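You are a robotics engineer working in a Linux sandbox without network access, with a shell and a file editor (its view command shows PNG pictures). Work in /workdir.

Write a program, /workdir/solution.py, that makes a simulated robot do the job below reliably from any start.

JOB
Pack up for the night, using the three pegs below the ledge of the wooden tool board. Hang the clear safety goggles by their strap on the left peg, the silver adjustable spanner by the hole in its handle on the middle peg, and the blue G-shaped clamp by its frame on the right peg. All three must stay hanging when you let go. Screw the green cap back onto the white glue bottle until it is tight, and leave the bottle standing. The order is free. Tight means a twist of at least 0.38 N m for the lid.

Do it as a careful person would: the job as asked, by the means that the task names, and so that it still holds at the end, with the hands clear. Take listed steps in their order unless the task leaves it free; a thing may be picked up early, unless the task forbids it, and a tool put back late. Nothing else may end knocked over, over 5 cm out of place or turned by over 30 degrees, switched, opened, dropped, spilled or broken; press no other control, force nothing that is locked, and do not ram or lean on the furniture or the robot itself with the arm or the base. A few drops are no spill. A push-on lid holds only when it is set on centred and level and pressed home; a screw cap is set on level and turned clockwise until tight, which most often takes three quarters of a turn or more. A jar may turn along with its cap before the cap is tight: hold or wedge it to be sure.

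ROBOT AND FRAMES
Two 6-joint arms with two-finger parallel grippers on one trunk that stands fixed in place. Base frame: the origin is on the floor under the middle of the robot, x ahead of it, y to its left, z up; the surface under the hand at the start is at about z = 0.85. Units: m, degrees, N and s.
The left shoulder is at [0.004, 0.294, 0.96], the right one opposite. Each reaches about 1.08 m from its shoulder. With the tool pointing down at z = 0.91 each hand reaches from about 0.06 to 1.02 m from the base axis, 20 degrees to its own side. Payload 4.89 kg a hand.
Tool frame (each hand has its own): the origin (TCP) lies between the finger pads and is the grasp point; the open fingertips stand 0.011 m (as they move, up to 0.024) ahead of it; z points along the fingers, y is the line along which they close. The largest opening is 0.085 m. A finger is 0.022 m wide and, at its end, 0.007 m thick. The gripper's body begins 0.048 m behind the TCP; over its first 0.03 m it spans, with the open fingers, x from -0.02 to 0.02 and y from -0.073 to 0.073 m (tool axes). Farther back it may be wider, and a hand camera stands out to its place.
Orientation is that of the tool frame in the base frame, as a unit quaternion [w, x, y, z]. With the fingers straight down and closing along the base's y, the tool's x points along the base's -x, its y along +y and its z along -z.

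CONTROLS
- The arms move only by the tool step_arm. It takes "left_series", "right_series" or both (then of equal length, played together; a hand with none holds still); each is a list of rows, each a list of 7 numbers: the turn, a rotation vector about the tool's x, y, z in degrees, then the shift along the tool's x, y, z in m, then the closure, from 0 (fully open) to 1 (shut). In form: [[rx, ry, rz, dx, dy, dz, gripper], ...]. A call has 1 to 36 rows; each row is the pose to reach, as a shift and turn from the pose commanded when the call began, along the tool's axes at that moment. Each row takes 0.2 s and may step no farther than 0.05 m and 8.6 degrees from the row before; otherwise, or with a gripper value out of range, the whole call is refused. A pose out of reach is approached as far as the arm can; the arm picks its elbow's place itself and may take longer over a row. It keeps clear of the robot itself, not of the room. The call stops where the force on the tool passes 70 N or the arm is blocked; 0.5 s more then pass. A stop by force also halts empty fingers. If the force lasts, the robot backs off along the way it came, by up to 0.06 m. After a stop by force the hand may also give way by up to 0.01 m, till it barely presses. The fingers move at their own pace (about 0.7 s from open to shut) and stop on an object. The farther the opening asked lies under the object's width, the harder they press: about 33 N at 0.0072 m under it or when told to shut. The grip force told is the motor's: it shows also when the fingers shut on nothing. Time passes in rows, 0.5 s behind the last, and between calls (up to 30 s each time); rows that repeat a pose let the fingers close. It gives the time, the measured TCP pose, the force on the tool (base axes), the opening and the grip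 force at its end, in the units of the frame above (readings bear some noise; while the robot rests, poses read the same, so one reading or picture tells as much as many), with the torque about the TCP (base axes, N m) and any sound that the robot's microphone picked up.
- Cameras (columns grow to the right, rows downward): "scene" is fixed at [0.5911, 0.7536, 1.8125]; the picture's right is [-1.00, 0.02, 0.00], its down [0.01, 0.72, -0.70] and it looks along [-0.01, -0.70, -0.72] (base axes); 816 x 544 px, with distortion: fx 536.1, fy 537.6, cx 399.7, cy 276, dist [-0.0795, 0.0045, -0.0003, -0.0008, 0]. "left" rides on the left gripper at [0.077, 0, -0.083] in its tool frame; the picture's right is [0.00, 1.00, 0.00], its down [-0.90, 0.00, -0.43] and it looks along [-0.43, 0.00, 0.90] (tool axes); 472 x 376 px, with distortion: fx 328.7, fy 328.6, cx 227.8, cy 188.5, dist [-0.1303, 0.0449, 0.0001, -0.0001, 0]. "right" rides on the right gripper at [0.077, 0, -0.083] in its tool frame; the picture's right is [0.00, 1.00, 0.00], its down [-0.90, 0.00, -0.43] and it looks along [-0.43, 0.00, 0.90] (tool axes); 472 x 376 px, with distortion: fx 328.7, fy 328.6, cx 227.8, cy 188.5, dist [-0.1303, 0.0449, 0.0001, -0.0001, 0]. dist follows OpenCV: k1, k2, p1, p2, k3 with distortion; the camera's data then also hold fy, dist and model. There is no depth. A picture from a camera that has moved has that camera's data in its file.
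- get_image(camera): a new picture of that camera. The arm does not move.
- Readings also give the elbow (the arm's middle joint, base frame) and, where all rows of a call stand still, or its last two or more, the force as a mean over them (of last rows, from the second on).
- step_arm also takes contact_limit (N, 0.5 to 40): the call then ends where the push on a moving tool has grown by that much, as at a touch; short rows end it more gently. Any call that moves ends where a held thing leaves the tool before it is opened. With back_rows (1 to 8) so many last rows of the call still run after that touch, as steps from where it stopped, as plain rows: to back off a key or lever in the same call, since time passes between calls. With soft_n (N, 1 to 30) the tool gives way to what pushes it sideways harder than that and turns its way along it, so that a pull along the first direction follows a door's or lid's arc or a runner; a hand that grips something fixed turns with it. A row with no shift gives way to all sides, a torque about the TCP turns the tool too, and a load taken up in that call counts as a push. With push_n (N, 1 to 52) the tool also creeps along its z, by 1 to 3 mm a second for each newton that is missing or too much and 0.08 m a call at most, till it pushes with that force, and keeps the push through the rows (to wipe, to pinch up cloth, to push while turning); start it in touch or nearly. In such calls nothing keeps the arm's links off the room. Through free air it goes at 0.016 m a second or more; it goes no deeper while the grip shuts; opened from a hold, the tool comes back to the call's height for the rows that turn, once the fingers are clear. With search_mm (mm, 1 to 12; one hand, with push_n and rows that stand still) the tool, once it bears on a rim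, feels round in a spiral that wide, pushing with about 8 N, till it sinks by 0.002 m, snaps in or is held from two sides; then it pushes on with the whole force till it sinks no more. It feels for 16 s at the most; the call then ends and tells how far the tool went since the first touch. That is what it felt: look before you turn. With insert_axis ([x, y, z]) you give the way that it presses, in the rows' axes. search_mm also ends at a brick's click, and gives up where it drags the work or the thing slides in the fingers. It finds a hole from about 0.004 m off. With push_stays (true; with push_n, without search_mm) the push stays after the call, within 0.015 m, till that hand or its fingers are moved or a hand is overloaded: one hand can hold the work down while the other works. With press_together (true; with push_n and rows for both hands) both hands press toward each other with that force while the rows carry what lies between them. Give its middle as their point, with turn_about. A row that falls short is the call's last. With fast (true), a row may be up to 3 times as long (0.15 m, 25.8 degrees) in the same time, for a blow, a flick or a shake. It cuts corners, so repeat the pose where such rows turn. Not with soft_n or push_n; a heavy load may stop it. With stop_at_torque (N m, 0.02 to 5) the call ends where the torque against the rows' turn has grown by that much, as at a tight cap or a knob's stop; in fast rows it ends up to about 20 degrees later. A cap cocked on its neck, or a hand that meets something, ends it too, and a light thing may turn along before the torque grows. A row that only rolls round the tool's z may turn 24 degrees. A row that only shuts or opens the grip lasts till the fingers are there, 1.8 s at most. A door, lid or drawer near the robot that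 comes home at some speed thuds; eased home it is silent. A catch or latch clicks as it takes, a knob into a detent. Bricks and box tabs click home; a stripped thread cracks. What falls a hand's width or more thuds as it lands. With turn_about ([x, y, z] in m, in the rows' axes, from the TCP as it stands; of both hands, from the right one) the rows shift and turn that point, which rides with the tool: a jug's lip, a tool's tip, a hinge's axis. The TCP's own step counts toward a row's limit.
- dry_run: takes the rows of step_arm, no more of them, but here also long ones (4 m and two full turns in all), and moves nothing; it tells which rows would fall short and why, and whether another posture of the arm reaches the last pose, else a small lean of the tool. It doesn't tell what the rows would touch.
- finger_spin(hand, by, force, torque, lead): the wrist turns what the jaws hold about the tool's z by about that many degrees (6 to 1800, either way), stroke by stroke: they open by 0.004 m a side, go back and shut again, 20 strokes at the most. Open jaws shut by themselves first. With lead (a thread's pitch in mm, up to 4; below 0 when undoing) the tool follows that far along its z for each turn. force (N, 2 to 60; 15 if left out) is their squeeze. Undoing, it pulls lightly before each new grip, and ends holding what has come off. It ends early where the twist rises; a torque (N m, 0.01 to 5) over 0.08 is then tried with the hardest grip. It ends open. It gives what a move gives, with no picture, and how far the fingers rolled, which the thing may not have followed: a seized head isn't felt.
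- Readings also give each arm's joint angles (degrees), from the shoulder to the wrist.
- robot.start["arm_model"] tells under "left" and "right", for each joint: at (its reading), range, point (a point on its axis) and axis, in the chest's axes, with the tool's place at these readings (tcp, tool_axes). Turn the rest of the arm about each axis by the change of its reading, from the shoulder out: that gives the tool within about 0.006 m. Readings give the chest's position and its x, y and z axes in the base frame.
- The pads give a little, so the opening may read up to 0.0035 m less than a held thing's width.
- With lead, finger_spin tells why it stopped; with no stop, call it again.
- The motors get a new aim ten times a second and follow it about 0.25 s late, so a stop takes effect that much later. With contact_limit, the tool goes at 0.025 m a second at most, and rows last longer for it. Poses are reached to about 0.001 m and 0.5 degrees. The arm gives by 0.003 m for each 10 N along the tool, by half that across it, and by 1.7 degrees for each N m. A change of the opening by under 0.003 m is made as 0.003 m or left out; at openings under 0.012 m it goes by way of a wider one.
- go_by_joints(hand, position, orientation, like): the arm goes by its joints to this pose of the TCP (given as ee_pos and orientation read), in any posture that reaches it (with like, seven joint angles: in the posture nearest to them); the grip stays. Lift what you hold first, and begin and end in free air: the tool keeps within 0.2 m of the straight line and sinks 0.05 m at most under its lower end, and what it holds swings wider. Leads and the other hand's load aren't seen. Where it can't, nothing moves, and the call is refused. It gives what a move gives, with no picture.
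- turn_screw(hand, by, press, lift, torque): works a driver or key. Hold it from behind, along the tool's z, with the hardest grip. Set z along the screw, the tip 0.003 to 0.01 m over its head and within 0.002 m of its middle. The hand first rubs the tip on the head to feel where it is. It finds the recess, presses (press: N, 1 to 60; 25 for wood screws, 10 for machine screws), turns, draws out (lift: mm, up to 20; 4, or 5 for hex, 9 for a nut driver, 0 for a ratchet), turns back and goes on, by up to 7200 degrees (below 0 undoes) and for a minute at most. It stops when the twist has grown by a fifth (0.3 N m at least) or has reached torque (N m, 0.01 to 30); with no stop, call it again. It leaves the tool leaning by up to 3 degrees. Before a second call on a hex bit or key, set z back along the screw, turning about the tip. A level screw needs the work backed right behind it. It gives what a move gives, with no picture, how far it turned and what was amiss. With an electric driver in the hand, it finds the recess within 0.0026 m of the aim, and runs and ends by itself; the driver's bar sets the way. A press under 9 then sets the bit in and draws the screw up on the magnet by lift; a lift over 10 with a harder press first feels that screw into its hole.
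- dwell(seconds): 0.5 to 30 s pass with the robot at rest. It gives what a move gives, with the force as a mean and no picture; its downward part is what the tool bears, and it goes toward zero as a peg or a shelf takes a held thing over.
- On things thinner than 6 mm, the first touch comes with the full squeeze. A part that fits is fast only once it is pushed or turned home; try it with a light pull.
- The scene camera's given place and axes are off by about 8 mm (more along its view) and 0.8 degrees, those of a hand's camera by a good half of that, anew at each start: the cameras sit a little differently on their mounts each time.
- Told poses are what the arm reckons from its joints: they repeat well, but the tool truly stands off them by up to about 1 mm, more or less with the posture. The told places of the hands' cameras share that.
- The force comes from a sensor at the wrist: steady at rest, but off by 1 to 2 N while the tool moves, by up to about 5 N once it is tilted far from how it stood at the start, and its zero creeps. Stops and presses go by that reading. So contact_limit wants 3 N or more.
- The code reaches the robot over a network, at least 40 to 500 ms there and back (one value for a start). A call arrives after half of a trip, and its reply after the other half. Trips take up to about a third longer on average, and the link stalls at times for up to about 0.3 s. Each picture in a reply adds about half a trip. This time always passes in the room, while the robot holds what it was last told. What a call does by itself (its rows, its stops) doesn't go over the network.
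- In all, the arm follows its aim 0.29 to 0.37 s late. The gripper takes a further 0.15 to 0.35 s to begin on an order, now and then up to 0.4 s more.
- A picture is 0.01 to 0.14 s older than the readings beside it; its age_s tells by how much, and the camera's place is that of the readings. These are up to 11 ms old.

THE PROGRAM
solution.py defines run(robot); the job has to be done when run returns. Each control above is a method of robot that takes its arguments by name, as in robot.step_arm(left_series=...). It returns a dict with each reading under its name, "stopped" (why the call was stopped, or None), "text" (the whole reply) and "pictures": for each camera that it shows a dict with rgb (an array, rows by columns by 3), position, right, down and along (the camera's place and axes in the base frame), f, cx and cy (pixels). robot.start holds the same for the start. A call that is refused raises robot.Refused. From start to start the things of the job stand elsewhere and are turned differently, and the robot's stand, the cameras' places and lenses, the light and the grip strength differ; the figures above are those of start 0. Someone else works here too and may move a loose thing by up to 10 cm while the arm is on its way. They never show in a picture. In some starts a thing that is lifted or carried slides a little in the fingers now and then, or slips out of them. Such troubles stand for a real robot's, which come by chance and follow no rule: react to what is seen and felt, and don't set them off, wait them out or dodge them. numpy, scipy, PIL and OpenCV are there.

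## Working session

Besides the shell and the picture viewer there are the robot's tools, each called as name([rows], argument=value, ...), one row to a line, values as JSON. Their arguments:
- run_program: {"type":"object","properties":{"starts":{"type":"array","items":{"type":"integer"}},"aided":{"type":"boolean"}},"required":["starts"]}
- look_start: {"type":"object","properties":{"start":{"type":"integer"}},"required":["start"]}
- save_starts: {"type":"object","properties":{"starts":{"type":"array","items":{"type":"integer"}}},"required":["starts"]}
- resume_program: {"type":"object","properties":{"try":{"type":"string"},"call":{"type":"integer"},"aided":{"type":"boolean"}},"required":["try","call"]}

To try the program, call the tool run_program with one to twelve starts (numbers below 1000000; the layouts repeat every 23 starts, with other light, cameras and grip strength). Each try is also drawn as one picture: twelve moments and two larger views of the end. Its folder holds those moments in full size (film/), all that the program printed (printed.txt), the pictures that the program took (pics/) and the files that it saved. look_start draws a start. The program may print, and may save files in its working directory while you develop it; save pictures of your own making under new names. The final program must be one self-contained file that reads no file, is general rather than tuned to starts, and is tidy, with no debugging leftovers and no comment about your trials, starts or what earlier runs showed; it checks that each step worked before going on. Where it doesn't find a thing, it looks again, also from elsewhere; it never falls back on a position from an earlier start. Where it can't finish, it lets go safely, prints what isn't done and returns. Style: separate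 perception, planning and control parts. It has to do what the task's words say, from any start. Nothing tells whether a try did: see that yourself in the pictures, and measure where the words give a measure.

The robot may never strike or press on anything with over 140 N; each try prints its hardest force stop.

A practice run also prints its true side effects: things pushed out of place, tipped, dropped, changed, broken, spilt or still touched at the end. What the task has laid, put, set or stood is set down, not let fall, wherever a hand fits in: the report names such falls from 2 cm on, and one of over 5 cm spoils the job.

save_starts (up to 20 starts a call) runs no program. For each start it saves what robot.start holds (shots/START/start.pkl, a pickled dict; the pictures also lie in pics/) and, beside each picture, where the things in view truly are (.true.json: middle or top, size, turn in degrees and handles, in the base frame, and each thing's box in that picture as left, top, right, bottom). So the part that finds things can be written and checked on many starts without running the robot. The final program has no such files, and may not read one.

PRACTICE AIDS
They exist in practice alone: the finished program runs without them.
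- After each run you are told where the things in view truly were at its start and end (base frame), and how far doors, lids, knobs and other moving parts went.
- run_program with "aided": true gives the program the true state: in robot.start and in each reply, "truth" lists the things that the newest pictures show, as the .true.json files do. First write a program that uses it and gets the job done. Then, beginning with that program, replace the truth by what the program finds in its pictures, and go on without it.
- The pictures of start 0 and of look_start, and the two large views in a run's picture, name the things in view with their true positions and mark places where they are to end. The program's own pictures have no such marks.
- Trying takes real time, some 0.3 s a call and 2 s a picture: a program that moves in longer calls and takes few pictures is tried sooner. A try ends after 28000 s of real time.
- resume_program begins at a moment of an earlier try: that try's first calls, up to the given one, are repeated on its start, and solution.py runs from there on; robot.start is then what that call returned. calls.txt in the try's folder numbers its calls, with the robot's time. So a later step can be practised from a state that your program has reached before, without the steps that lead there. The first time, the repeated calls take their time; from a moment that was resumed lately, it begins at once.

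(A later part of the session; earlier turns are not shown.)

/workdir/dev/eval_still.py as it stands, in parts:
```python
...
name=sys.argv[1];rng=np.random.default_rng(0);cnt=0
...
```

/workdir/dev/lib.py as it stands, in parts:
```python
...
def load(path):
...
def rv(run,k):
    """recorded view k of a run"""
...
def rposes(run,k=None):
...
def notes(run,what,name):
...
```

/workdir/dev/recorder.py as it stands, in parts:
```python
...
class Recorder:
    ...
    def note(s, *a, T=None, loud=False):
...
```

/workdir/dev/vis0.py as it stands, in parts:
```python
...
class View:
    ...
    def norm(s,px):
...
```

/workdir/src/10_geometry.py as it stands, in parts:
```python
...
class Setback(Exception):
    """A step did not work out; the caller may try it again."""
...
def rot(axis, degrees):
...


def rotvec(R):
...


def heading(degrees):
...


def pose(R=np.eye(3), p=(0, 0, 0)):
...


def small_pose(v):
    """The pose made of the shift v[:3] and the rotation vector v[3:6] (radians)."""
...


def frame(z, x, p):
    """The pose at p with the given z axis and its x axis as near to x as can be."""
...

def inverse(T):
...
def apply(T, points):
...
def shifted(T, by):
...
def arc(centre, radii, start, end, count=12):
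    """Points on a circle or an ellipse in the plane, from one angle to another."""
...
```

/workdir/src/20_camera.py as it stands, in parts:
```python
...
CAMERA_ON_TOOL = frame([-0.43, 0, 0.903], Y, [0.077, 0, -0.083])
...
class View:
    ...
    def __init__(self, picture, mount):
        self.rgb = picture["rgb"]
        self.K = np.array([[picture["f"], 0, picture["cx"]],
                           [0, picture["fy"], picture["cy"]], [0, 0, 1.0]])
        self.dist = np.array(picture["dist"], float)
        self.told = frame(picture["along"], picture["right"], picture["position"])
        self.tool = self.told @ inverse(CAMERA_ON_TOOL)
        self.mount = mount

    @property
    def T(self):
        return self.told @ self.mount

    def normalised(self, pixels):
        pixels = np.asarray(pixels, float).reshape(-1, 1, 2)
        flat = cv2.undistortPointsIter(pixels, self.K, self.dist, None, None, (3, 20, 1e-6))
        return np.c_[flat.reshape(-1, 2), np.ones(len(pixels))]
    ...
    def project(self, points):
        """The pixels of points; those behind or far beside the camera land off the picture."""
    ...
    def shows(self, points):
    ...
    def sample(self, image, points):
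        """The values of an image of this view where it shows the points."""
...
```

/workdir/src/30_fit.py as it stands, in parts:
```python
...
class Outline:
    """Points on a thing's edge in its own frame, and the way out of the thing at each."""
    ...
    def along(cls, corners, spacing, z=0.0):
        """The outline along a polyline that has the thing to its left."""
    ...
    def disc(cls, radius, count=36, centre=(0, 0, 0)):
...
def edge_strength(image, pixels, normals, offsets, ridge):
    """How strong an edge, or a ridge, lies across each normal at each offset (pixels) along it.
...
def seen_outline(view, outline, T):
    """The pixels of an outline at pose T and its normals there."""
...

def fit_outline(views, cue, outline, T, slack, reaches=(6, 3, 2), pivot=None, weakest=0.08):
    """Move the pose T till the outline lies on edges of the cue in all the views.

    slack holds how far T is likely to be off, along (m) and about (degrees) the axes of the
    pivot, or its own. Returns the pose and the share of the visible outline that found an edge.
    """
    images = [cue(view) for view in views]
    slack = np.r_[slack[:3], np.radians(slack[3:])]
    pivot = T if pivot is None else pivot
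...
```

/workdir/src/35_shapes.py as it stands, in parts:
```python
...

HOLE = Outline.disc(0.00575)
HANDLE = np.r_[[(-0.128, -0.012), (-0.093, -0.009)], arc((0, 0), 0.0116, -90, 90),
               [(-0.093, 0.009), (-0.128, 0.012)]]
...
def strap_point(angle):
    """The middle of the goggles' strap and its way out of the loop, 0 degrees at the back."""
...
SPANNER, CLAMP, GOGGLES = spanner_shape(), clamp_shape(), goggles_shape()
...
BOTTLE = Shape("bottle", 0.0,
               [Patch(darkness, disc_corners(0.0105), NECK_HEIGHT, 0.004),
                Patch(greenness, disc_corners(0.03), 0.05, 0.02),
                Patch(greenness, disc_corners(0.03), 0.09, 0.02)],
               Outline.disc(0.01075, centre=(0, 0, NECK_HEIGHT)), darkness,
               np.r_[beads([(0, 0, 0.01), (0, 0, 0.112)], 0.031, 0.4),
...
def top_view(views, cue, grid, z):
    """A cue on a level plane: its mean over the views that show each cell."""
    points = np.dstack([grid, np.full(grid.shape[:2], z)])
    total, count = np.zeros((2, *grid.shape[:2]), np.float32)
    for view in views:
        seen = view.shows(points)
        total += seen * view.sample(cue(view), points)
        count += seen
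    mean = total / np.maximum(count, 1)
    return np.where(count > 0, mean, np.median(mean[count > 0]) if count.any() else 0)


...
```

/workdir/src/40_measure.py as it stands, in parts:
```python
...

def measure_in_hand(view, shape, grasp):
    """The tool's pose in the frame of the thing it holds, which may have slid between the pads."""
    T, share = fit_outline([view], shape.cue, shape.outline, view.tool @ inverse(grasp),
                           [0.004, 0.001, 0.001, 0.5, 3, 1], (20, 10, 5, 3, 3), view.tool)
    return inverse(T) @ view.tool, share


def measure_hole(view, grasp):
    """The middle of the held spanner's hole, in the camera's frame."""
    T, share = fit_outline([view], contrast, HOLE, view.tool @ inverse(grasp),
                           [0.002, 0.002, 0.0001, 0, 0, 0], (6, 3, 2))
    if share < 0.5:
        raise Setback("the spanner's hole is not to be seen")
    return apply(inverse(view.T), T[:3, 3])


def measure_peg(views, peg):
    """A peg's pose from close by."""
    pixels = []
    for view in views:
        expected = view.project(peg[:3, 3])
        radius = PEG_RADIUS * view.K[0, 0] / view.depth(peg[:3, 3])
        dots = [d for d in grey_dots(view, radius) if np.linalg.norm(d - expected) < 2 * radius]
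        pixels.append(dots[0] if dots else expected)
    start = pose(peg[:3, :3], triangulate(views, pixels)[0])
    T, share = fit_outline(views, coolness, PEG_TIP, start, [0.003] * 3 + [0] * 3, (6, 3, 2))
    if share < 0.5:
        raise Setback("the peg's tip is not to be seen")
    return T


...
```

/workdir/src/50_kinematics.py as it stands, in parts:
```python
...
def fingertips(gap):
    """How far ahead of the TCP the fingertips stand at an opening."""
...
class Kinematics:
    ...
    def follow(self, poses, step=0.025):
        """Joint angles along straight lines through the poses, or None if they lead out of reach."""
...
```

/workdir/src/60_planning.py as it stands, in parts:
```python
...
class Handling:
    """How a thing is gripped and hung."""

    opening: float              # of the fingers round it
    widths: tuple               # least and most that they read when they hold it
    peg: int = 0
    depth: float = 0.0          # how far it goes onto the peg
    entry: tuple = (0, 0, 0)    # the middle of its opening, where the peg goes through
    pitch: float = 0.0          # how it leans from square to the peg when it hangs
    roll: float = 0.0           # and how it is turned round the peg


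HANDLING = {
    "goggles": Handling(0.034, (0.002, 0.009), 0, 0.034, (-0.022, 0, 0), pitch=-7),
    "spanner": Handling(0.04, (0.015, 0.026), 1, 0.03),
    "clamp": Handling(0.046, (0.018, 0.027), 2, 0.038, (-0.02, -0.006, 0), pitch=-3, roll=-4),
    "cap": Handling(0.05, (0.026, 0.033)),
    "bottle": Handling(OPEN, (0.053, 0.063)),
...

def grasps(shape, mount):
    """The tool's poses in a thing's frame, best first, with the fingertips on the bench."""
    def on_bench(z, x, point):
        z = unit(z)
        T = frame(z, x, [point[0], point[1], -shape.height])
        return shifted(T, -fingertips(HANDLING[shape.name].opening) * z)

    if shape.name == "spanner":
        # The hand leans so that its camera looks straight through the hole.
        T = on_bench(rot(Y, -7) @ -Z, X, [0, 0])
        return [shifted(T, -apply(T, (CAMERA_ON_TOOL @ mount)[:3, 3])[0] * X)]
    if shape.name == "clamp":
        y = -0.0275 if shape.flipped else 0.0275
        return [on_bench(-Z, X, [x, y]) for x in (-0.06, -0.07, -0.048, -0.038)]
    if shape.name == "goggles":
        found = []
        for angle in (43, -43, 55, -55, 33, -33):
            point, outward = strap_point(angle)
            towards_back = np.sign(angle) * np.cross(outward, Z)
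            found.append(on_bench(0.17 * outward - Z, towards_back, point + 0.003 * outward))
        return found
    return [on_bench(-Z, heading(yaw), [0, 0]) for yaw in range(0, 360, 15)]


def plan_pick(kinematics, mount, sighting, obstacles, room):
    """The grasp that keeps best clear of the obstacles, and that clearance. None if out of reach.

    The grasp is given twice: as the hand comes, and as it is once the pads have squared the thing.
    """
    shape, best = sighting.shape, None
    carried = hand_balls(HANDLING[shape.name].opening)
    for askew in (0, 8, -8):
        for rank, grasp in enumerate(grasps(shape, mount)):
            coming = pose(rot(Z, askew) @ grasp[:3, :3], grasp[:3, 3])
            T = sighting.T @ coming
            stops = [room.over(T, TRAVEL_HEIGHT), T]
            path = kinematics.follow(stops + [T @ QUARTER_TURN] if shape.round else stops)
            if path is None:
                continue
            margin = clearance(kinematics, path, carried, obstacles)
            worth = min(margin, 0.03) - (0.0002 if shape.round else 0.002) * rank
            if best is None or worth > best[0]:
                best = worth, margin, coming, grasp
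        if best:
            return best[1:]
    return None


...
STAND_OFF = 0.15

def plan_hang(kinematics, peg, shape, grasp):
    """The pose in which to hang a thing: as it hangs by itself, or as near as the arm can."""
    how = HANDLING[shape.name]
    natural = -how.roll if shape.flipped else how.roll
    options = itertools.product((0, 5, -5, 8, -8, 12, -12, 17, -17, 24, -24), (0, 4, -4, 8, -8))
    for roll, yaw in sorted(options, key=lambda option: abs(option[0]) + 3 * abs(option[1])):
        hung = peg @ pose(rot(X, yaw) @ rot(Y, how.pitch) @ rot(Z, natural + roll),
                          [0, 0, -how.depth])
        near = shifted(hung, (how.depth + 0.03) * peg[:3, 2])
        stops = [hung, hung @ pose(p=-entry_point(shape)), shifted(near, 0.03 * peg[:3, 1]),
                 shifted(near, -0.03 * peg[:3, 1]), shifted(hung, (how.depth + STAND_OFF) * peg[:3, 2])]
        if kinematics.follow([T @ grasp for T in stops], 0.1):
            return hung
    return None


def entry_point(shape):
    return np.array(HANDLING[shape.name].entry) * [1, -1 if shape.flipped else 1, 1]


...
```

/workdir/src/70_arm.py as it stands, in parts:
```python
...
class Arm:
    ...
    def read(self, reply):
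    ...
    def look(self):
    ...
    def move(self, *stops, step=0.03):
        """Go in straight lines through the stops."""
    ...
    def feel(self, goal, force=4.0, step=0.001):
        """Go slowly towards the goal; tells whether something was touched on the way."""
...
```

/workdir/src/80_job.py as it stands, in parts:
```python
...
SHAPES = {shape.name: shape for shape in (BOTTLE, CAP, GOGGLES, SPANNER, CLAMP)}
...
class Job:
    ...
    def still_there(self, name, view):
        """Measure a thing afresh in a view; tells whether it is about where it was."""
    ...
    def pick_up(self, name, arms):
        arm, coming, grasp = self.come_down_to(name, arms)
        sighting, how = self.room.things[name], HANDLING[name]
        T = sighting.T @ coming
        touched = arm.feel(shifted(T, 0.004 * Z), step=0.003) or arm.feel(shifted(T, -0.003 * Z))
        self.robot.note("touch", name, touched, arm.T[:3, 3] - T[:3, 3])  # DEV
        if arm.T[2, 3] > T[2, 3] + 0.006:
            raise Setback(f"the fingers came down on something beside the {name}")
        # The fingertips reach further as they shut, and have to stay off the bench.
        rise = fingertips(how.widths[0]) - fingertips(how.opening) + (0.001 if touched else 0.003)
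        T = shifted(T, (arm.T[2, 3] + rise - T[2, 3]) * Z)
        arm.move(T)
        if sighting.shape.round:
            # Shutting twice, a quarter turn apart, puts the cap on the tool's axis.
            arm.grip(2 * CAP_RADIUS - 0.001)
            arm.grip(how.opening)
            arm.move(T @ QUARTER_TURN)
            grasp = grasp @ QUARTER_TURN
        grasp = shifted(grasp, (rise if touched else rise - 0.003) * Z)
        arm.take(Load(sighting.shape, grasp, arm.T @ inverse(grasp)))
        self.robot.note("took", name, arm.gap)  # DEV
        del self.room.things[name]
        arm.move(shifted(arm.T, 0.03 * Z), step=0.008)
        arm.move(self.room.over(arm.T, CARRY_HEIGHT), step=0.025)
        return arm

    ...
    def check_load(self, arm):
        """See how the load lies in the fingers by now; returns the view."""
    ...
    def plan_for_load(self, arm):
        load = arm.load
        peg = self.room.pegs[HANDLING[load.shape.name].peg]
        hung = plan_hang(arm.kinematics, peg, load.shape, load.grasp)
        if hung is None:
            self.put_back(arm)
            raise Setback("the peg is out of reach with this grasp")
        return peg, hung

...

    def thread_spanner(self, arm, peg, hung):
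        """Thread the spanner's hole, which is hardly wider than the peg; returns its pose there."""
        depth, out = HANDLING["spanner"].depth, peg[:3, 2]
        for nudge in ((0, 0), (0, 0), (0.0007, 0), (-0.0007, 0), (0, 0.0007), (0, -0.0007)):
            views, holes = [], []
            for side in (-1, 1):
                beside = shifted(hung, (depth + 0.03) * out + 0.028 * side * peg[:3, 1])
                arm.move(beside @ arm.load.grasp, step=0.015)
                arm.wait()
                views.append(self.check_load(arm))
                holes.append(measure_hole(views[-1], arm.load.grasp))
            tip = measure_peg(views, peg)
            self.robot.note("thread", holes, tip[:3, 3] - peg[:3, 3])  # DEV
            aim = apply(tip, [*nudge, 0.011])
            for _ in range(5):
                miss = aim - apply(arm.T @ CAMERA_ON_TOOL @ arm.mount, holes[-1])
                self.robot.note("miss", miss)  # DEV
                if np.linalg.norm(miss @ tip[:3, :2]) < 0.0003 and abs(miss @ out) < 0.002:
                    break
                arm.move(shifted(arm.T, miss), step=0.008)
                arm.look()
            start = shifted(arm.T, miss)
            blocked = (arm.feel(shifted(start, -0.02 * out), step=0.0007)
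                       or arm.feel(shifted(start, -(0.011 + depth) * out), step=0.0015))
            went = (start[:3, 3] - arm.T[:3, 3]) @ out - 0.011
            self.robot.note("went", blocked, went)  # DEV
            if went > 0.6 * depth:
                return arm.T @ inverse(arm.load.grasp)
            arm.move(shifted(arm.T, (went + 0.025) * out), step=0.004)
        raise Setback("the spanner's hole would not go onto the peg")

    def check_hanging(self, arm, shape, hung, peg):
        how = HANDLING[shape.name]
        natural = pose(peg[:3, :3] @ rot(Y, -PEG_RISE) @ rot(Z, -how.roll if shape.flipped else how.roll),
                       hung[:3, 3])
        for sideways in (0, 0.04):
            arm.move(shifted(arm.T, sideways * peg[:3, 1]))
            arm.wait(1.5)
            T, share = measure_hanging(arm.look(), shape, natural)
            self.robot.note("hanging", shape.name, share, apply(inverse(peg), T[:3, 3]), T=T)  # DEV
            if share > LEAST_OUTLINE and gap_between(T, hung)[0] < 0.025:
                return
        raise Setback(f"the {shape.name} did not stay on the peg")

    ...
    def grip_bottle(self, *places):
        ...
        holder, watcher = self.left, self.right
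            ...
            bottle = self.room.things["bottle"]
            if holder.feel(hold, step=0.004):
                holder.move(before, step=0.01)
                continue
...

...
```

```bash
cd /workdir; python - <<'EOF'
def sub(p,a,b):
    s=open(p).read();assert s.count(a)==1,(p,a,s.count(a));open(p,'w').write(s.replace(a,b))
def between(p,a,b,new):
    s=open(p).read();i=s.index(a);j=s.index(b,i) if b else len(s);open(p,'w').write(s[:i]+new+s[j:])

sub('src/35_shapes.py','''HANDLE = np.r_[[(-0.128, -0.012), (-0.093, -0.009)], arc((0, 0), 0.0116, -90, 90),''','''HANDLE = np.r_[[(-0.128, -0.012), (-0.093, -0.009)], arc((0, 0), (0.0125, 0.0114), -90, 90),''')

between('src/40_measure.py','def measure_in_hand','def measure_peg','''def measure_in_hand(view, shape, grasp):
    """The tool's pose in the frame of the thing it holds, and the share of the outline seen.

    Between the pads a thing can slide along them, and swing about the line that they close along.
    """
    if shape.name == "spanner":
        # Its polished edges mirror whatever is round them; the hole is what can be trusted.
        outline, slack, reaches = HOLE, [0.004, 0.001, 0, 0, 3, 0], (6, 3, 2)
    else:
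        outline, slack, reaches = shape.outline, [0.004, 0.001, 0.002, 0.5, 3, 1], (20, 10, 5, 3, 3)
    pads = view.tool @ pose(p=[0, 0, 0.018])
    slips = itertools.product(np.arange(-0.028, 0.0121, 0.004), (0, -12, 12, -24, 24))
    best = (grasp, 0)
    for slide, swing in sorted(slips, key=lambda slip: abs(slip[0]) + 0.001 * abs(slip[1])):
        slip = pads @ pose(rot(Y, swing), slide * X) @ inverse(pads)
        T, share = fit_outline([view], shape.cue, outline, slip @ view.tool @ inverse(grasp),
                               slack, reaches, pads)
        if share > best[1]:
            best = inverse(T) @ view.tool, share
        if share > 0.8:
            break
    return best


''')

between('src/60_planning.py','def grasps(','def plan_pick','''def grasps(shape, mount):
    """The upright tool's poses in a thing's frame, best first, with the fingertips on the bench."""
    def on_bench(x_axis, point):
        return frame(-Z, x_axis, [*point[:2], fingertips(HANDLING[shape.name].opening) - shape.height])

    if shape.name == "spanner":
        # The camera is to look almost straight through the hole.
        return [on_bench(X, [0.006 - (CAMERA_ON_TOOL @ mount)[0, 3], 0])]
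    if shape.name == "clamp":
        y = -0.0275 if shape.flipped else 0.0275
        return [on_bench(X, [x, y]) for x in (-0.06, -0.07, -0.048, -0.038)]
    if shape.name == "goggles":
        spots = [(angle, *strap_point(angle)) for angle in (43, -43, 55, -55, 33, -33)]
        return [on_bench(np.sign(angle) * np.cross(outward, Z), point)
                for angle, point, outward in spots]
    return [on_bench(heading(yaw), [0, 0]) for yaw in range(0, 360, 15)]


''')
between('src/60_planning.py','def plan_hang(','def entry_point','''def plan_hang(kinematics, peg, shape, grasp, wrist=None):
    """The pose in which to hang a thing: as it hangs by itself, or as near as the arm can.

    Given the wrist's present angle, poses that need a long turn of it count for less.
    """
    how, best = HANDLING[shape.name], (np.inf, None)
    natural = -how.roll if shape.flipped else how.roll
    options = itertools.product((0, 5, -5, 8, -8, 12, -12, 17, -17, 24, -24), (0, 4, -4, 8, -8))
    for askew, roll, yaw in sorted((abs(roll) + 3 * abs(yaw), roll, yaw) for roll, yaw in options):
        if askew >= best[0]:
            break
        hung = peg @ pose(rot(X, yaw) @ rot(Y, how.pitch) @ rot(Z, natural + roll),
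                          [0, 0, -how.depth])
        near = shifted(hung, (how.depth + 0.03) * peg[:3, 2])
        stops = [hung, hung @ pose(p=-entry_point(shape)), shifted(near, 0.03 * peg[:3, 1]),
                 shifted(near, -0.03 * peg[:3, 1]), shifted(hung, (how.depth + STAND_OFF) * peg[:3, 2])]
        path = kinematics.follow([T @ grasp for T in stops], 0.1)
        if path:
            cost = askew + (0 if wrist is None else 0.04 * abs(path[0][5] - wrist))
            best = min(best, (cost, hung), key=lambda option: option[0])
    return best[1]


''')

p='src/80_job.py'
sub(p,'''        # The fingertips reach further as they shut, and have to stay off the bench.
        rise = fingertips(how.widths[0]) - fingertips(how.opening) + (0.001 if touched else 0.003)
        T = shifted(T, (arm.T[2, 3] + rise - T[2, 3]) * Z)
''','''        # The fingertips reach further as they shut; they are to end up just clear of the bench.
        rise = fingertips(np.mean(how.widths)) - fingertips(how.opening) + how.ground_gap
        T = shifted(T, (arm.T[2, 3] + rise - T[2, 3]) * Z)
''')
sub(p,'''        grasp = shifted(grasp, (rise if touched else rise - 0.003) * Z)
''','''        grasp = shifted(grasp, rise * Z)
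''')
sub(p,'arm.feel(shifted(T, -0.003 * Z))','arm.feel(shifted(T, -0.006 * Z))')
sub(p,'''        if arm.T[2, 3] > T[2, 3] + 0.006:
            raise Setback(f"the fingers came down on something beside the {name}")
''','''        if not touched or arm.T[2, 3] > T[2, 3] + 0.006:
            raise Setback(f"the fingers did not come down on the bench round the {name}")
''')
sub('src/60_planning.py','''    roll: float = 0.0           # and how it is turned round the peg
''','''    roll: float = 0.0           # and how it is turned round the peg
    ground_gap: float = 0.0     # between the bench and the fingertips that grip it
''')
sub('src/60_planning.py','Handling(0.05, (0.026, 0.033))','Handling(0.05, (0.026, 0.033), ground_gap=0.0013)')
sub(p,'hung = plan_hang(arm.kinematics, peg, load.shape, load.grasp)','hung = plan_hang(arm.kinematics, peg, load.shape, load.grasp, arm.q[5])')
between(p,'    def thread_spanner(','    def check_hanging','''    def thread_spanner(self, arm, peg, hung):
        """Thread the spanner's hole, which is hardly wider than the peg; returns its pose there."""
        depth, out = HANDLING["spanner"].depth, peg[:3, 2]
        for nudge in ((0, 0), (0, 0), (0.0007, 0), (-0.0007, 0), (0, 0.0007), (0, -0.0007)):
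            views = []
            for side in (1, -1):
                beside = shifted(hung, (depth + 0.03) * out + 0.028 * side * peg[:3, 1])
                arm.move(beside @ arm.load.grasp)
                views.append(self.check_load(arm))
            tip = measure_peg(views, peg)
            self.robot.note("thread", tip[:3, 3] - peg[:3, 3])  # DEV
            start = pose(hung[:3, :3], apply(tip, [*nudge, 0.011])) @ arm.load.grasp
            arm.move(start, step=0.012)
            arm.look()
            for _ in range(2):
                miss = apply(inverse(tip), (arm.T @ inverse(arm.load.grasp))[:3, 3])[:2] - nudge
                self.robot.note("miss", miss)  # DEV
                if np.linalg.norm(miss) > 0.0005:
                    arm.move(start)
            blocked = (arm.feel(shifted(start, -0.018 * out), force=3.0, step=0.001)
                       or arm.feel(shifted(start, -(0.011 + depth) * out), step=0.002))
            went = (start[:3, 3] - arm.T[:3, 3]) @ out - 0.011
            self.robot.note("went", blocked, went, apply(inverse(tip), (arm.T @ inverse(arm.load.grasp))[:3, 3]))  # DEV
            if went > 0.6 * depth:
                return arm.T @ inverse(arm.load.grasp)
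            arm.move(shifted(arm.T, (went + 0.025) * out), step=0.004)
        raise Setback("the spanner's hole would not go onto the peg")

''')
sub(p,'''            if holder.feel(hold, step=0.004):
''','''            if holder.feel(hold, step=0.004) or not self.still_there("bottle", watcher.look()):
''')
EOF
python - <<'EOF'
exec(open('/workdir/dev/lib.py').read())
for run,k,k0,D in (('014_start5',37,36,([0.0057,-0.0016,-0.0107],[-0.0025,-10.3995,0.5024])),('014_start1',169,168,([0.0047,0.0007,-0.0092],[-0.0561,-9.6362,-0.9537])),('014_start9',48,47,([0.0054,-0.0016,-0.01],[-0.0155,-13.8261,0.8856]))):
    v=rv(run,k);T=rposes(run,k)[0][3]
    new=inverse(T)@v.tool;old=new@inverse(small_pose(np.r_[D[0],np.radians(D[1])]))
    for kk,_ in notes(run,'inhand','spanner'):
        v=rv(run,kk);t=time.time();g,sh=measure_in_hand(v,SPANNER,old);E=inverse(old)@g
        print(run,kk,sh,E[:3,3],np.degrees(rotvec(E[:3,:3])),round(time.time()-t,2))
    g,sh=measure_in_hand(v,SPANNER,shifted(old,-0.015*X));E=inverse(old)@g;print('  slid',sh,E[:3,3],np.degrees(rotvec(E[:3,:3])))
v=rv('014_start9',58);t=time.time();print(measure_in_hand(v,SPANNER,old)[1],time.time()-t);t=time.time();print(measure_in_hand(v,CLAMP,grasps(CLAMP,v.mount)[0])[1],time.time()-t);t=time.time();print(measure_in_hand(v,GOGGLES,grasps(GOGGLES,v.mount)[0])[1],time.time()-t)
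EOF
cat dev/plan_test.py | head -40
```

```text
014_start5 37 1.0 [ 0.0007 -0.001   0.    ] [-0.     -2.7664  0.    ] 0.03
014_start5 38 1.0 [ 0.0015 -0.0009  0.0001] [ 0.    -5.223 -0.   ] 0.04
014_start5 39 1.0 [ 0.0012 -0.001   0.    ] [ 0.     -4.1561 -0.    ] 0.03
014_start5 40 1.0 [ 0.0011 -0.001   0.    ] [ 0.     -3.9354 -0.    ] 0.03
014_start5 43 1.0 [ 0.0012 -0.0009  0.    ] [-0.     -3.9687 -0.    ] 0.03
014_start5 44 1.0 [ 0.0012 -0.001   0.    ] [-0.     -4.1556 -0.    ] 0.03
014_start5 50 1.0 [ 0.0014 -0.0008  0.0001] [ 0.     -4.5739  0.    ] 0.03
014_start5 51 1.0 [ 0.0013 -0.0009  0.    ] [ 0.     -4.5034 -0.    ] 0.02
014_start5 53 1.0 [ 0.0014 -0.0009  0.0001] [-0.     -4.5022  0.    ] 0.02
014_start5 54 1.0 [ 0.0013 -0.0009  0.    ] [-0.     -4.4811  0.    ] 0.02
  slid 1.0 [ 0.0018 -0.0009 -0.0015] [-0.     -5.3012 -0.    ]
014_start1 169 1.0 [ 0.0011 -0.0003  0.    ] [ 0.     -4.8574  0.    ] 0.03
014_start1 170 1.0 [ 0.0014 -0.0002  0.    ] [ 0.     -6.0193  0.    ] 0.03
014_start1 171 1.0 [ 0.0009 -0.0003  0.    ] [ 0.     -4.3095 -0.    ] 0.03
014_start1 172 1.0 [ 0.0007 -0.0002  0.    ] [ 0.     -2.7841 -0.    ] 0.03
  slid 0.8055555555555556 [-0.0284  0.      0.0048] [-0.     26.3806 -0.    ]
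014_start9 48 1.0 [ 0.0008 -0.0007 -0.    ] [-0.     -6.8924 -0.    ] 0.02
014_start9 49 1.0 [-0.0008 -0.0005 -0.0002] [-0.     -6.9785  0.    ] 0.04
014_start9 50 1.0 [-0.0011 -0.0006 -0.0002] [-0.    -5.838 -0.   ] 0.04
014_start9 51 1.0 [-0.001  -0.0006 -0.0002] [-0.    -6.461 -0.   ] 0.04
014_start9 57 1.0 [ 0.0032 -0.0005  0.0003] [-0.     -9.1584 -0.    ] 0.03
  slid 1.0 [ 0.0042 -0.0005 -0.0016] [ -0.     -11.3534   0.    ]
0.9166666666666666 0.4186122417449951
0.12698412698412698 2.871932029724121
0.1875 4.523374080657959
exec(open('/workdir/dev/lib.py').read())
st=pickle.load(open('shots/0/start.pkl','rb'));K={h:Kinematics(st,h) for h in HANDS}
for h,sg in zip(HANDS,(1,-1)):
    a,b=survey_poses(sg,0.85);print([None if (q:=K[h].reach(T)) is None else int(q[5]) for T in a+b])
for s in range(23):
    t=truth(s);t0=time.time();dx,dy=room_shift(s)
    room=Room(0.85,[peg_frame([0.971+dx,dy+y,1.2275],X) for y in (0.25,0,-0.25)])
    for n in SHAPES:
        room.things[n]=Sighting(SHAPES[n],pose(p=[0.33+dx,-0.2+dy,0.85]) if n=='cap' else true_pose(t,n))
    out=[]
    for n in ('goggles','spanner','clamp','cap'):
        for h in ({'goggles':['left'],'clamp':['right'],'cap':['right'],'spanner':HANDS}[n]):
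            p=plan_pick(K[h],np.eye(4),room.things[n],room.balls([n]),room)
            if p is None: out.append(f'{n[:2]}{h[0]} None');continue
            txt=f'{n[:2]}{h[0]} {p[0]*1000:.0f}'+('' if np.allclose(p[1],p[2]) else '*')
            if n!='cap':
                g=plan_hang(K[h],room.pegs[HANDLING[n].peg],SHAPES[n],p[2])
                txt+=' X' if g is None else ' r%d,y%d,e%d'%(*np.degrees(rotvec((inverse(room.pegs[HANDLING[n].peg])@g)[:3,:3]))[[2,0]].round(),K[h].reach(g@p[2])[2])
            out.append(txt)
        if n=='goggles':
            try: b,hd=plan_bottle_hold(K['left'],[room.things['bottle'].T[:3,3]],room.balls(['bottle','goggles']),room);out.append(str(K['left'].reach(hd).round().astype(int)))
            except Setback: out.append('nohold')
        del room.things[n]
    print(s,dx,dy,' | '.join(out),'%.0fs'%(time.time()-t0))
```

```bash
cd /workdir; cat > dev/ed.py <<'EOF'
def sub(p,a,b):
    p='/workdir/src/'+p;s=open(p).read();assert s.count(a)==1,(p,a,s.count(a));open(p,'w').write(s.replace(a,b))
def between(p,a,b,new):
    p='/workdir/src/'+p;s=open(p).read();i=s.index(a);j=s.index(b,i) if b else len(s);open(p,'w').write(s[:i]+new+s[j:])
EOF
python - <<'EOF'
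exec(open('/workdir/dev/ed.py').read())
sub('35_shapes.py','HOLE = Outline.disc(0.00575)','HOLE = Outline.disc(0.00575, centre=(0, 0, 0.004))')
between('30_fit.py','def fit_outline(',None,'''def outline_share(views, images, outline, T):
    """The share of the visible outline that lies on an edge which stands out from those near it."""
    offsets = np.array([-7, -5.5, -4, -1, -0.5, 0, 0.5, 1, 4, 5.5, 7]) * (4 if outline.ridge else 1)
    found = visible = 0
    for view, image in zip(views, images):
        strength = edge_strength(image, *seen_outline(view, outline, T), offsets, outline.ridge)
        beside = np.minimum(strength[:, :3].mean(1), strength[:, -3:].mean(1))
        shown = view.shows(apply(T, outline.points))
        found += (shown & (strength[:, 3:-3].max(1) > 0.06 + 2 * beside)).sum()
        visible += shown.sum()
    return found / max(visible, 15)


def fit_outline(views, cue, outline, T, slack, reaches=(6, 3, 2), pivot=None):
    """Move the pose T till the outline lies on edges of the cue in all the views.

    slack holds how far T is likely to be off, along (m) and about (degrees) the axes of the
    pivot, or its own. Returns the pose and the share of the visible outline that found an edge.
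    """
    images = [view.image(cue) for view in views]
    slack = np.r_[slack[:3], np.radians(slack[3:])]
    pivot = T if pivot is None else pivot

    def moved(v):
        return pivot @ small_pose(v * slack) @ inverse(pivot) @ T

    def misses(v):
        points = apply(moved(v), outline.points)
        return np.concatenate([((view.project(points) - pixels) * normals).sum(1)
                               for view, (pixels, normals) in zip(views, targets)])

    v = np.zeros(6)
    for reach in reaches:
        offsets = np.arange(-reach, reach + 0.01, 0.25)
        targets, visible, peaks = [], [], []
        for view, image in zip(views, images):
            pixels, normals = seen_outline(view, outline, moved(v))
            strength = edge_strength(image, pixels, normals, offsets, outline.ridge)
            best = (strength * np.exp(-0.3 * (offsets / reach) ** 2)).argmax(1)
            targets.append((pixels + normals * offsets[best, None], normals))
            visible.extend(view.shows(apply(moved(v), outline.points)))
            peaks.extend(strength[np.arange(len(best)), best])
        weights = np.clip(np.array(peaks) / 0.08 - 0.5, 0, 1) * visible
        v = optimize.least_squares(lambda v: np.r_[weights * misses(v), v], v,
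                                   loss="cauchy", f_scale=max(reach / 3, 0.7), max_nfev=15).x
    return moved(v), outline_share(views, images, outline, moved(v))
''')
sub('20_camera.py','''        self.mount = mount

''','''        self.mount = mount
        self.images = {}

    def image(self, cue):
        if cue not in self.images:
            self.images[cue] = cue(self)
        return self.images[cue]

''')
sub('35_shapes.py','view.sample(cue(view), points)','view.sample(view.image(cue), points)')
sub('40_measure.py','share > 0.8','share > 0.85')
EOF
python - <<'EOF'
exec(open('/workdir/dev/lib.py').read())
for run,k,k0,D in (('014_start5',37,36,([0.0057,-0.0016,-0.0107],[-0.0025,-10.3995,0.5024])),('014_start1',169,168,([0.0047,0.0007,-0.0092],[-0.0561,-9.6362,-0.9537])),('014_start9',48,47,([0.0054,-0.0016,-0.01],[-0.0155,-13.8261,0.8856]))):
    v=rv(run,k);T=rposes(run,k)[0][3]
    new=inverse(T)@v.tool;old=new@inverse(small_pose(np.r_[D[0],np.radians(D[1])]))
    for kk,_ in notes(run,'inhand','spanner')[:5]:
        v=rv(run,kk);t=time.time();g,sh=measure_in_hand(v,SPANNER,old);E=inverse(old)@g
        g2,sh2=measure_in_hand(v,SPANNER,shifted(old,-0.015*X));E2=inverse(old)@g2
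        print(run,kk,'%.2f'%sh,E[:3,3],'%.1f'%np.degrees(rotvec(E[:3,:3]))[1],round(time.time()-t,2),'| slid %.2f'%sh2,E2[:3,3],'%.1f'%np.degrees(rotvec(E2[:3,:3]))[1])
for k in (58,59,60,70):
  v=rv('014_start9',k);t=time.time();print(measure_in_hand(v,SPANNER,old)[1],measure_in_hand(v,CLAMP,grasps(CLAMP,v.mount)[0])[1],measure_in_hand(v,GOGGLES,grasps(GOGGLES,v.mount)[0])[1],time.time()-t)
for run in ('013_start0','014_start1','014_start5','014_start9'):
  out=[]
  for k,w,n,T in rposes(run):
    if w in('inhand','hanging','neck'):
        v=rv(run,k);sh=BOTTLE if w=='neck' else SHAPES[n]
        if w=='inhand' and n=='spanner': continue
        out.append('%s %s %.2f'%(w[:3],sh.name[:2],outline_share([v],[v.image(sh.cue)],sh.outline,T)))
  print(run,out)
EOF
for n in spanner clamp cap bottle; do echo $n; python dev/eval_still.py $n 013 014 | cut -c5-; done
```

```text
014_start5 37 1.00 [-0.0003 -0.001   0.    ] 0.4 0.21 | slid 0.92 [-0.0491 -0.0001  0.0299] 51.0
014_start5 38 1.00 [ 0.0003 -0.0009  0.    ] -1.7 0.19 | slid 1.00 [ 0.0008 -0.0009 -0.0017] -2.7
014_start5 39 1.00 [ 0.0001 -0.001  -0.    ] -0.6 0.19 | slid 1.00 [ 0.0005 -0.001  -0.0018] -1.4
014_start5 40 1.00 [ 0.0001 -0.001  -0.    ] -0.8 0.19 | slid 1.00 [ 0.0004 -0.001  -0.0018] -1.4
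014_start5 43 1.00 [ 0.     -0.0009 -0.    ] -0.5 0.2 | slid 1.00 [ 0.0005 -0.0009 -0.0017] -1.5
014_start1 169 1.00 [-0.0002 -0.0003 -0.    ] -1.0 0.24 | slid 1.00 [ 0.0004 -0.0003 -0.0017] -2.1
014_start1 170 1.00 [ 0.0002 -0.0002 -0.    ] -2.3 0.25 | slid 1.00 [ 0.0008 -0.0002 -0.0016] -3.7
014_start1 171 1.00 [-0.0003 -0.0003 -0.    ] -0.5 0.24 | slid 1.00 [ 0.0002 -0.0003 -0.0017] -1.6
014_start1 172 1.00 [-0.0004 -0.0002  0.    ] 0.5 0.23 | slid 1.00 [ 0.0001 -0.0002 -0.0018] -0.7
014_start9 48 1.00 [-0.0004 -0.0007 -0.0001] -3.3 0.25 | slid 1.00 [ 0.0002 -0.0007 -0.0016] -4.5
014_start9 49 1.00 [-0.0019 -0.0005 -0.0002] -3.8 0.22 | slid 1.00 [-0.0013 -0.0005 -0.0018] -5.7
014_start9 50 1.00 [-0.0022 -0.0006 -0.0001] -2.6 0.27 | slid 1.00 [-0.0014 -0.0006 -0.0018] -5.2
014_start9 51 1.00 [-0.0021 -0.0006 -0.0002] -3.3 0.34 | slid 1.00 [-0.0014 -0.0006 -0.0018] -5.3
014_start9 57 1.00 [ 0.002  -0.0005  0.0001] -5.6 0.45 | slid 1.00 [ 0.0028 -0.0005 -0.0018] -7.4
1.0 0.13846153846153847 0.2 7.681274175643921
0.7777777777777778 0 0.06666666666666667 5.172179937362671
0.4444444444444444 0.05128205128205128 0.13333333333333333 6.006741523742676
0.6388888888888888 0.1836734693877551 0.26666666666666666 10.23473858833313
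013_start0 ['inh go 1.00', 'inh go 0.93', 'han go 0.98', 'inh cl 0.96', 'inh cl 0.96', 'han cl 0.95', 'nec bo 1.00', 'nec bo 1.00']
014_start1 ['han sp 0.81', 'inh cl 0.96', 'inh cl 0.96', 'han cl 0.97', 'nec bo 0.97', 'nec bo 1.00']
014_start5 ['inh go 1.00', 'inh go 1.00', 'inh go 1.00', 'han go 0.95', 'han sp 0.85', 'inh cl 0.97', 'inh cl 0.97', 'han cl 0.97', 'nec bo 1.00', 'nec bo 1.00']
014_start9 ['inh go 1.00', 'inh go 1.00', 'inh go 1.00', 'han go 1.00', 'inh cl 0.93', 'inh cl 0.93', 'inh cl 0.93', 'han cl 0.97', 'nec bo 1.00', 'nec bo 1.00']
spanner
start1 166 h0.27  -1.3   1.9   0.0    1.2 0.76 false 0.77
start1 167 h0.13  -0.8  -2.4   0.0    0.2 0.74 false 0.54
start1 168 h0.05  -1.7  -3.2   0.0   -0.9 0.65 false 0.60
start5 27 h0.27  -3.3  -3.4   0.0   -0.5 0.98 false 0.69
start5 28 h0.13  -3.1  -3.9   0.0   -0.4 0.91 false 0.72
start5 29 h0.05   0.4  -7.5   0.0   -5.0 0.41 false 0.43
start5 34 h0.27  -3.9  -2.3   0.0   -0.4 0.87 false 0.50
start5 35 h0.13  -3.0  -0.9   0.0    0.4 0.74 false 0.70
start5 36 h0.05   0.1   1.2   0.0    1.3 0.45 false 0.63
start9 27 h0.27  -0.0  -1.3   0.0   -0.2 0.95 false 0.81
start9 28 h0.13  -0.4  -0.4   0.0    0.4 0.96 false 0.50
start9 29 h0.05  -1.0  -0.4   0.0    0.1 0.90 false 0.56
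start9 31 h0.27  -0.2  -0.4   0.0    0.4 0.90 false 0.62
start9 36 h0.27   0.3  -1.8   0.0   -0.1 0.88 false 0.72
start9 37 h0.13  -0.5  -1.2   0.0    0.5 0.95 false 0.42
start9 38 h0.05   3.6   2.4   0.0    3.4 0.44 false 0.80
start9 40 h0.27  -0.8  -2.4   0.0   -0.4 0.92 false 0.51
clamp
start0 80 h0.27  -2.1  -0.5   0.0   -0.1 0.99 false 0.60
start0 81 h0.13  -1.8  -0.7   0.0   -0.1 0.92 false 0.37
start0 82 h0.05  -1.8  -1.0   0.0   -0.3 0.96 false 0.62
start1 177 h0.27  -0.2   0.8   0.0    0.4 0.99 false 0.44
start1 178 h0.13  -0.3   0.3   0.0    0.2 0.92 false 0.46
start1 179 h0.05  -0.5   0.1   0.0    0.0 0.97 false 0.25
start5 61 h0.27  -2.5   0.3   0.0   -0.3 0.99 false 0.51
start5 62 h0.13  -2.4  -0.1   0.0   -0.4 0.95 false 0.48
start5 63 h0.05  -1.9  -0.4   0.0   -0.9 0.97 false 0.26
start9 79 h0.27   0.4  -1.2   0.0   -0.3 0.98 false 0.61
start9 80 h0.13   0.2  -1.3   0.0   -0.3 0.93 false 0.48
start9 81 h0.05   0.1  -1.5   0.0   -0.5 0.97 false 0.40
cap
start0 87 h0.27  -1.1  -0.3   0.0    0.0 1.00 false 0.36
start0 88 h0.13  -1.5  -0.3   0.0    0.0 1.00 false 0.19
start0 89 h0.05  -1.5  -0.9   0.0    0.0 0.95 false 0.29
start1 184 h0.27   0.3   0.0   0.0    0.0 1.00 false 0.00
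start1 185 h0.13   0.3  -0.0   0.0    0.0 1.00 false 0.19
start1 186 h0.05   0.2   0.4   0.0    0.0 1.00 false 0.08
start5 68 h0.27   0.5  -1.8   0.0    0.0 1.00 false 0.00
start5 69 h0.13   1.1  -1.2   0.0    0.0 1.00 false 0.19
start5 70 h0.05   0.3  -0.8   0.0    0.0 1.00 false 0.14
start9 87 h0.27  -0.3   1.5   0.0    0.0 1.00 false 0.00
start9 88 h0.13  -0.1   1.2   0.0    0.0 1.00 false 0.08
start9 89 h0.05  -0.6   1.3   0.0    0.0 1.00 false 0.00
bottle
start0 79 h0.29  -0.9  -0.3   0.0   -0.0 1.00 false 0.50
start0 86 h0.29  -0.8  -0.3   0.0   -0.0 1.00 false 0.36
start0 90 h0.30  -2.1  -0.3   0.0   -0.0 0.97 false 0.64
start0 91 h0.30  -2.1  -0.3   0.0   -0.0 0.97 false 0.33
start1 165 h0.29   0.0   0.4   0.0    0.0 0.97 false 0.31
start1 183 h0.29   0.1   1.1   0.0    0.0 1.00 false 0.42
start1 187 h0.30   0.7   0.8   0.0    0.0 0.97 false 0.36
start1 188 h0.30   0.8   0.8   0.0    0.0 0.97 false 0.25
start5 26 h0.30   1.1   1.5   0.0    0.0 1.00 false 0.36
start5 33 h0.30   3.0   1.2   0.0    0.0 0.97 false 0.42
start5 67 h0.30   1.6   1.0   0.0    0.0 1.00 false 0.39
start5 71 h0.30   3.1   0.1   0.0    0.0 0.97 false 0.33
start5 72 h0.30   3.0  -0.1   0.0    0.0 0.97 false 0.28
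start9 26 h0.30  -0.5   0.5   0.0    0.0 1.00 false 0.39
start9 30 h0.29  -0.8   0.2   0.0    0.0 1.00 false 0.39
start9 35 h0.29  -0.7  -0.1   0.0    0.0 1.00 false 0.33
start9 39 h0.30   0.3  -0.7   0.0    0.0 1.00 false 0.47
start9 44 h0.29  -0.8  -0.0   0.0    0.0 1.00 false 0.67
start9 58 h0.30  -0.9   0.0   0.0    0.0 1.00 false 0.44
start9 86 h0.30  -0.8  -0.1   0.0    0.0 1.00 false 0.42
start9 90 h0.29   0.1  -0.5   0.0    0.0 0.97 false 0.33
```

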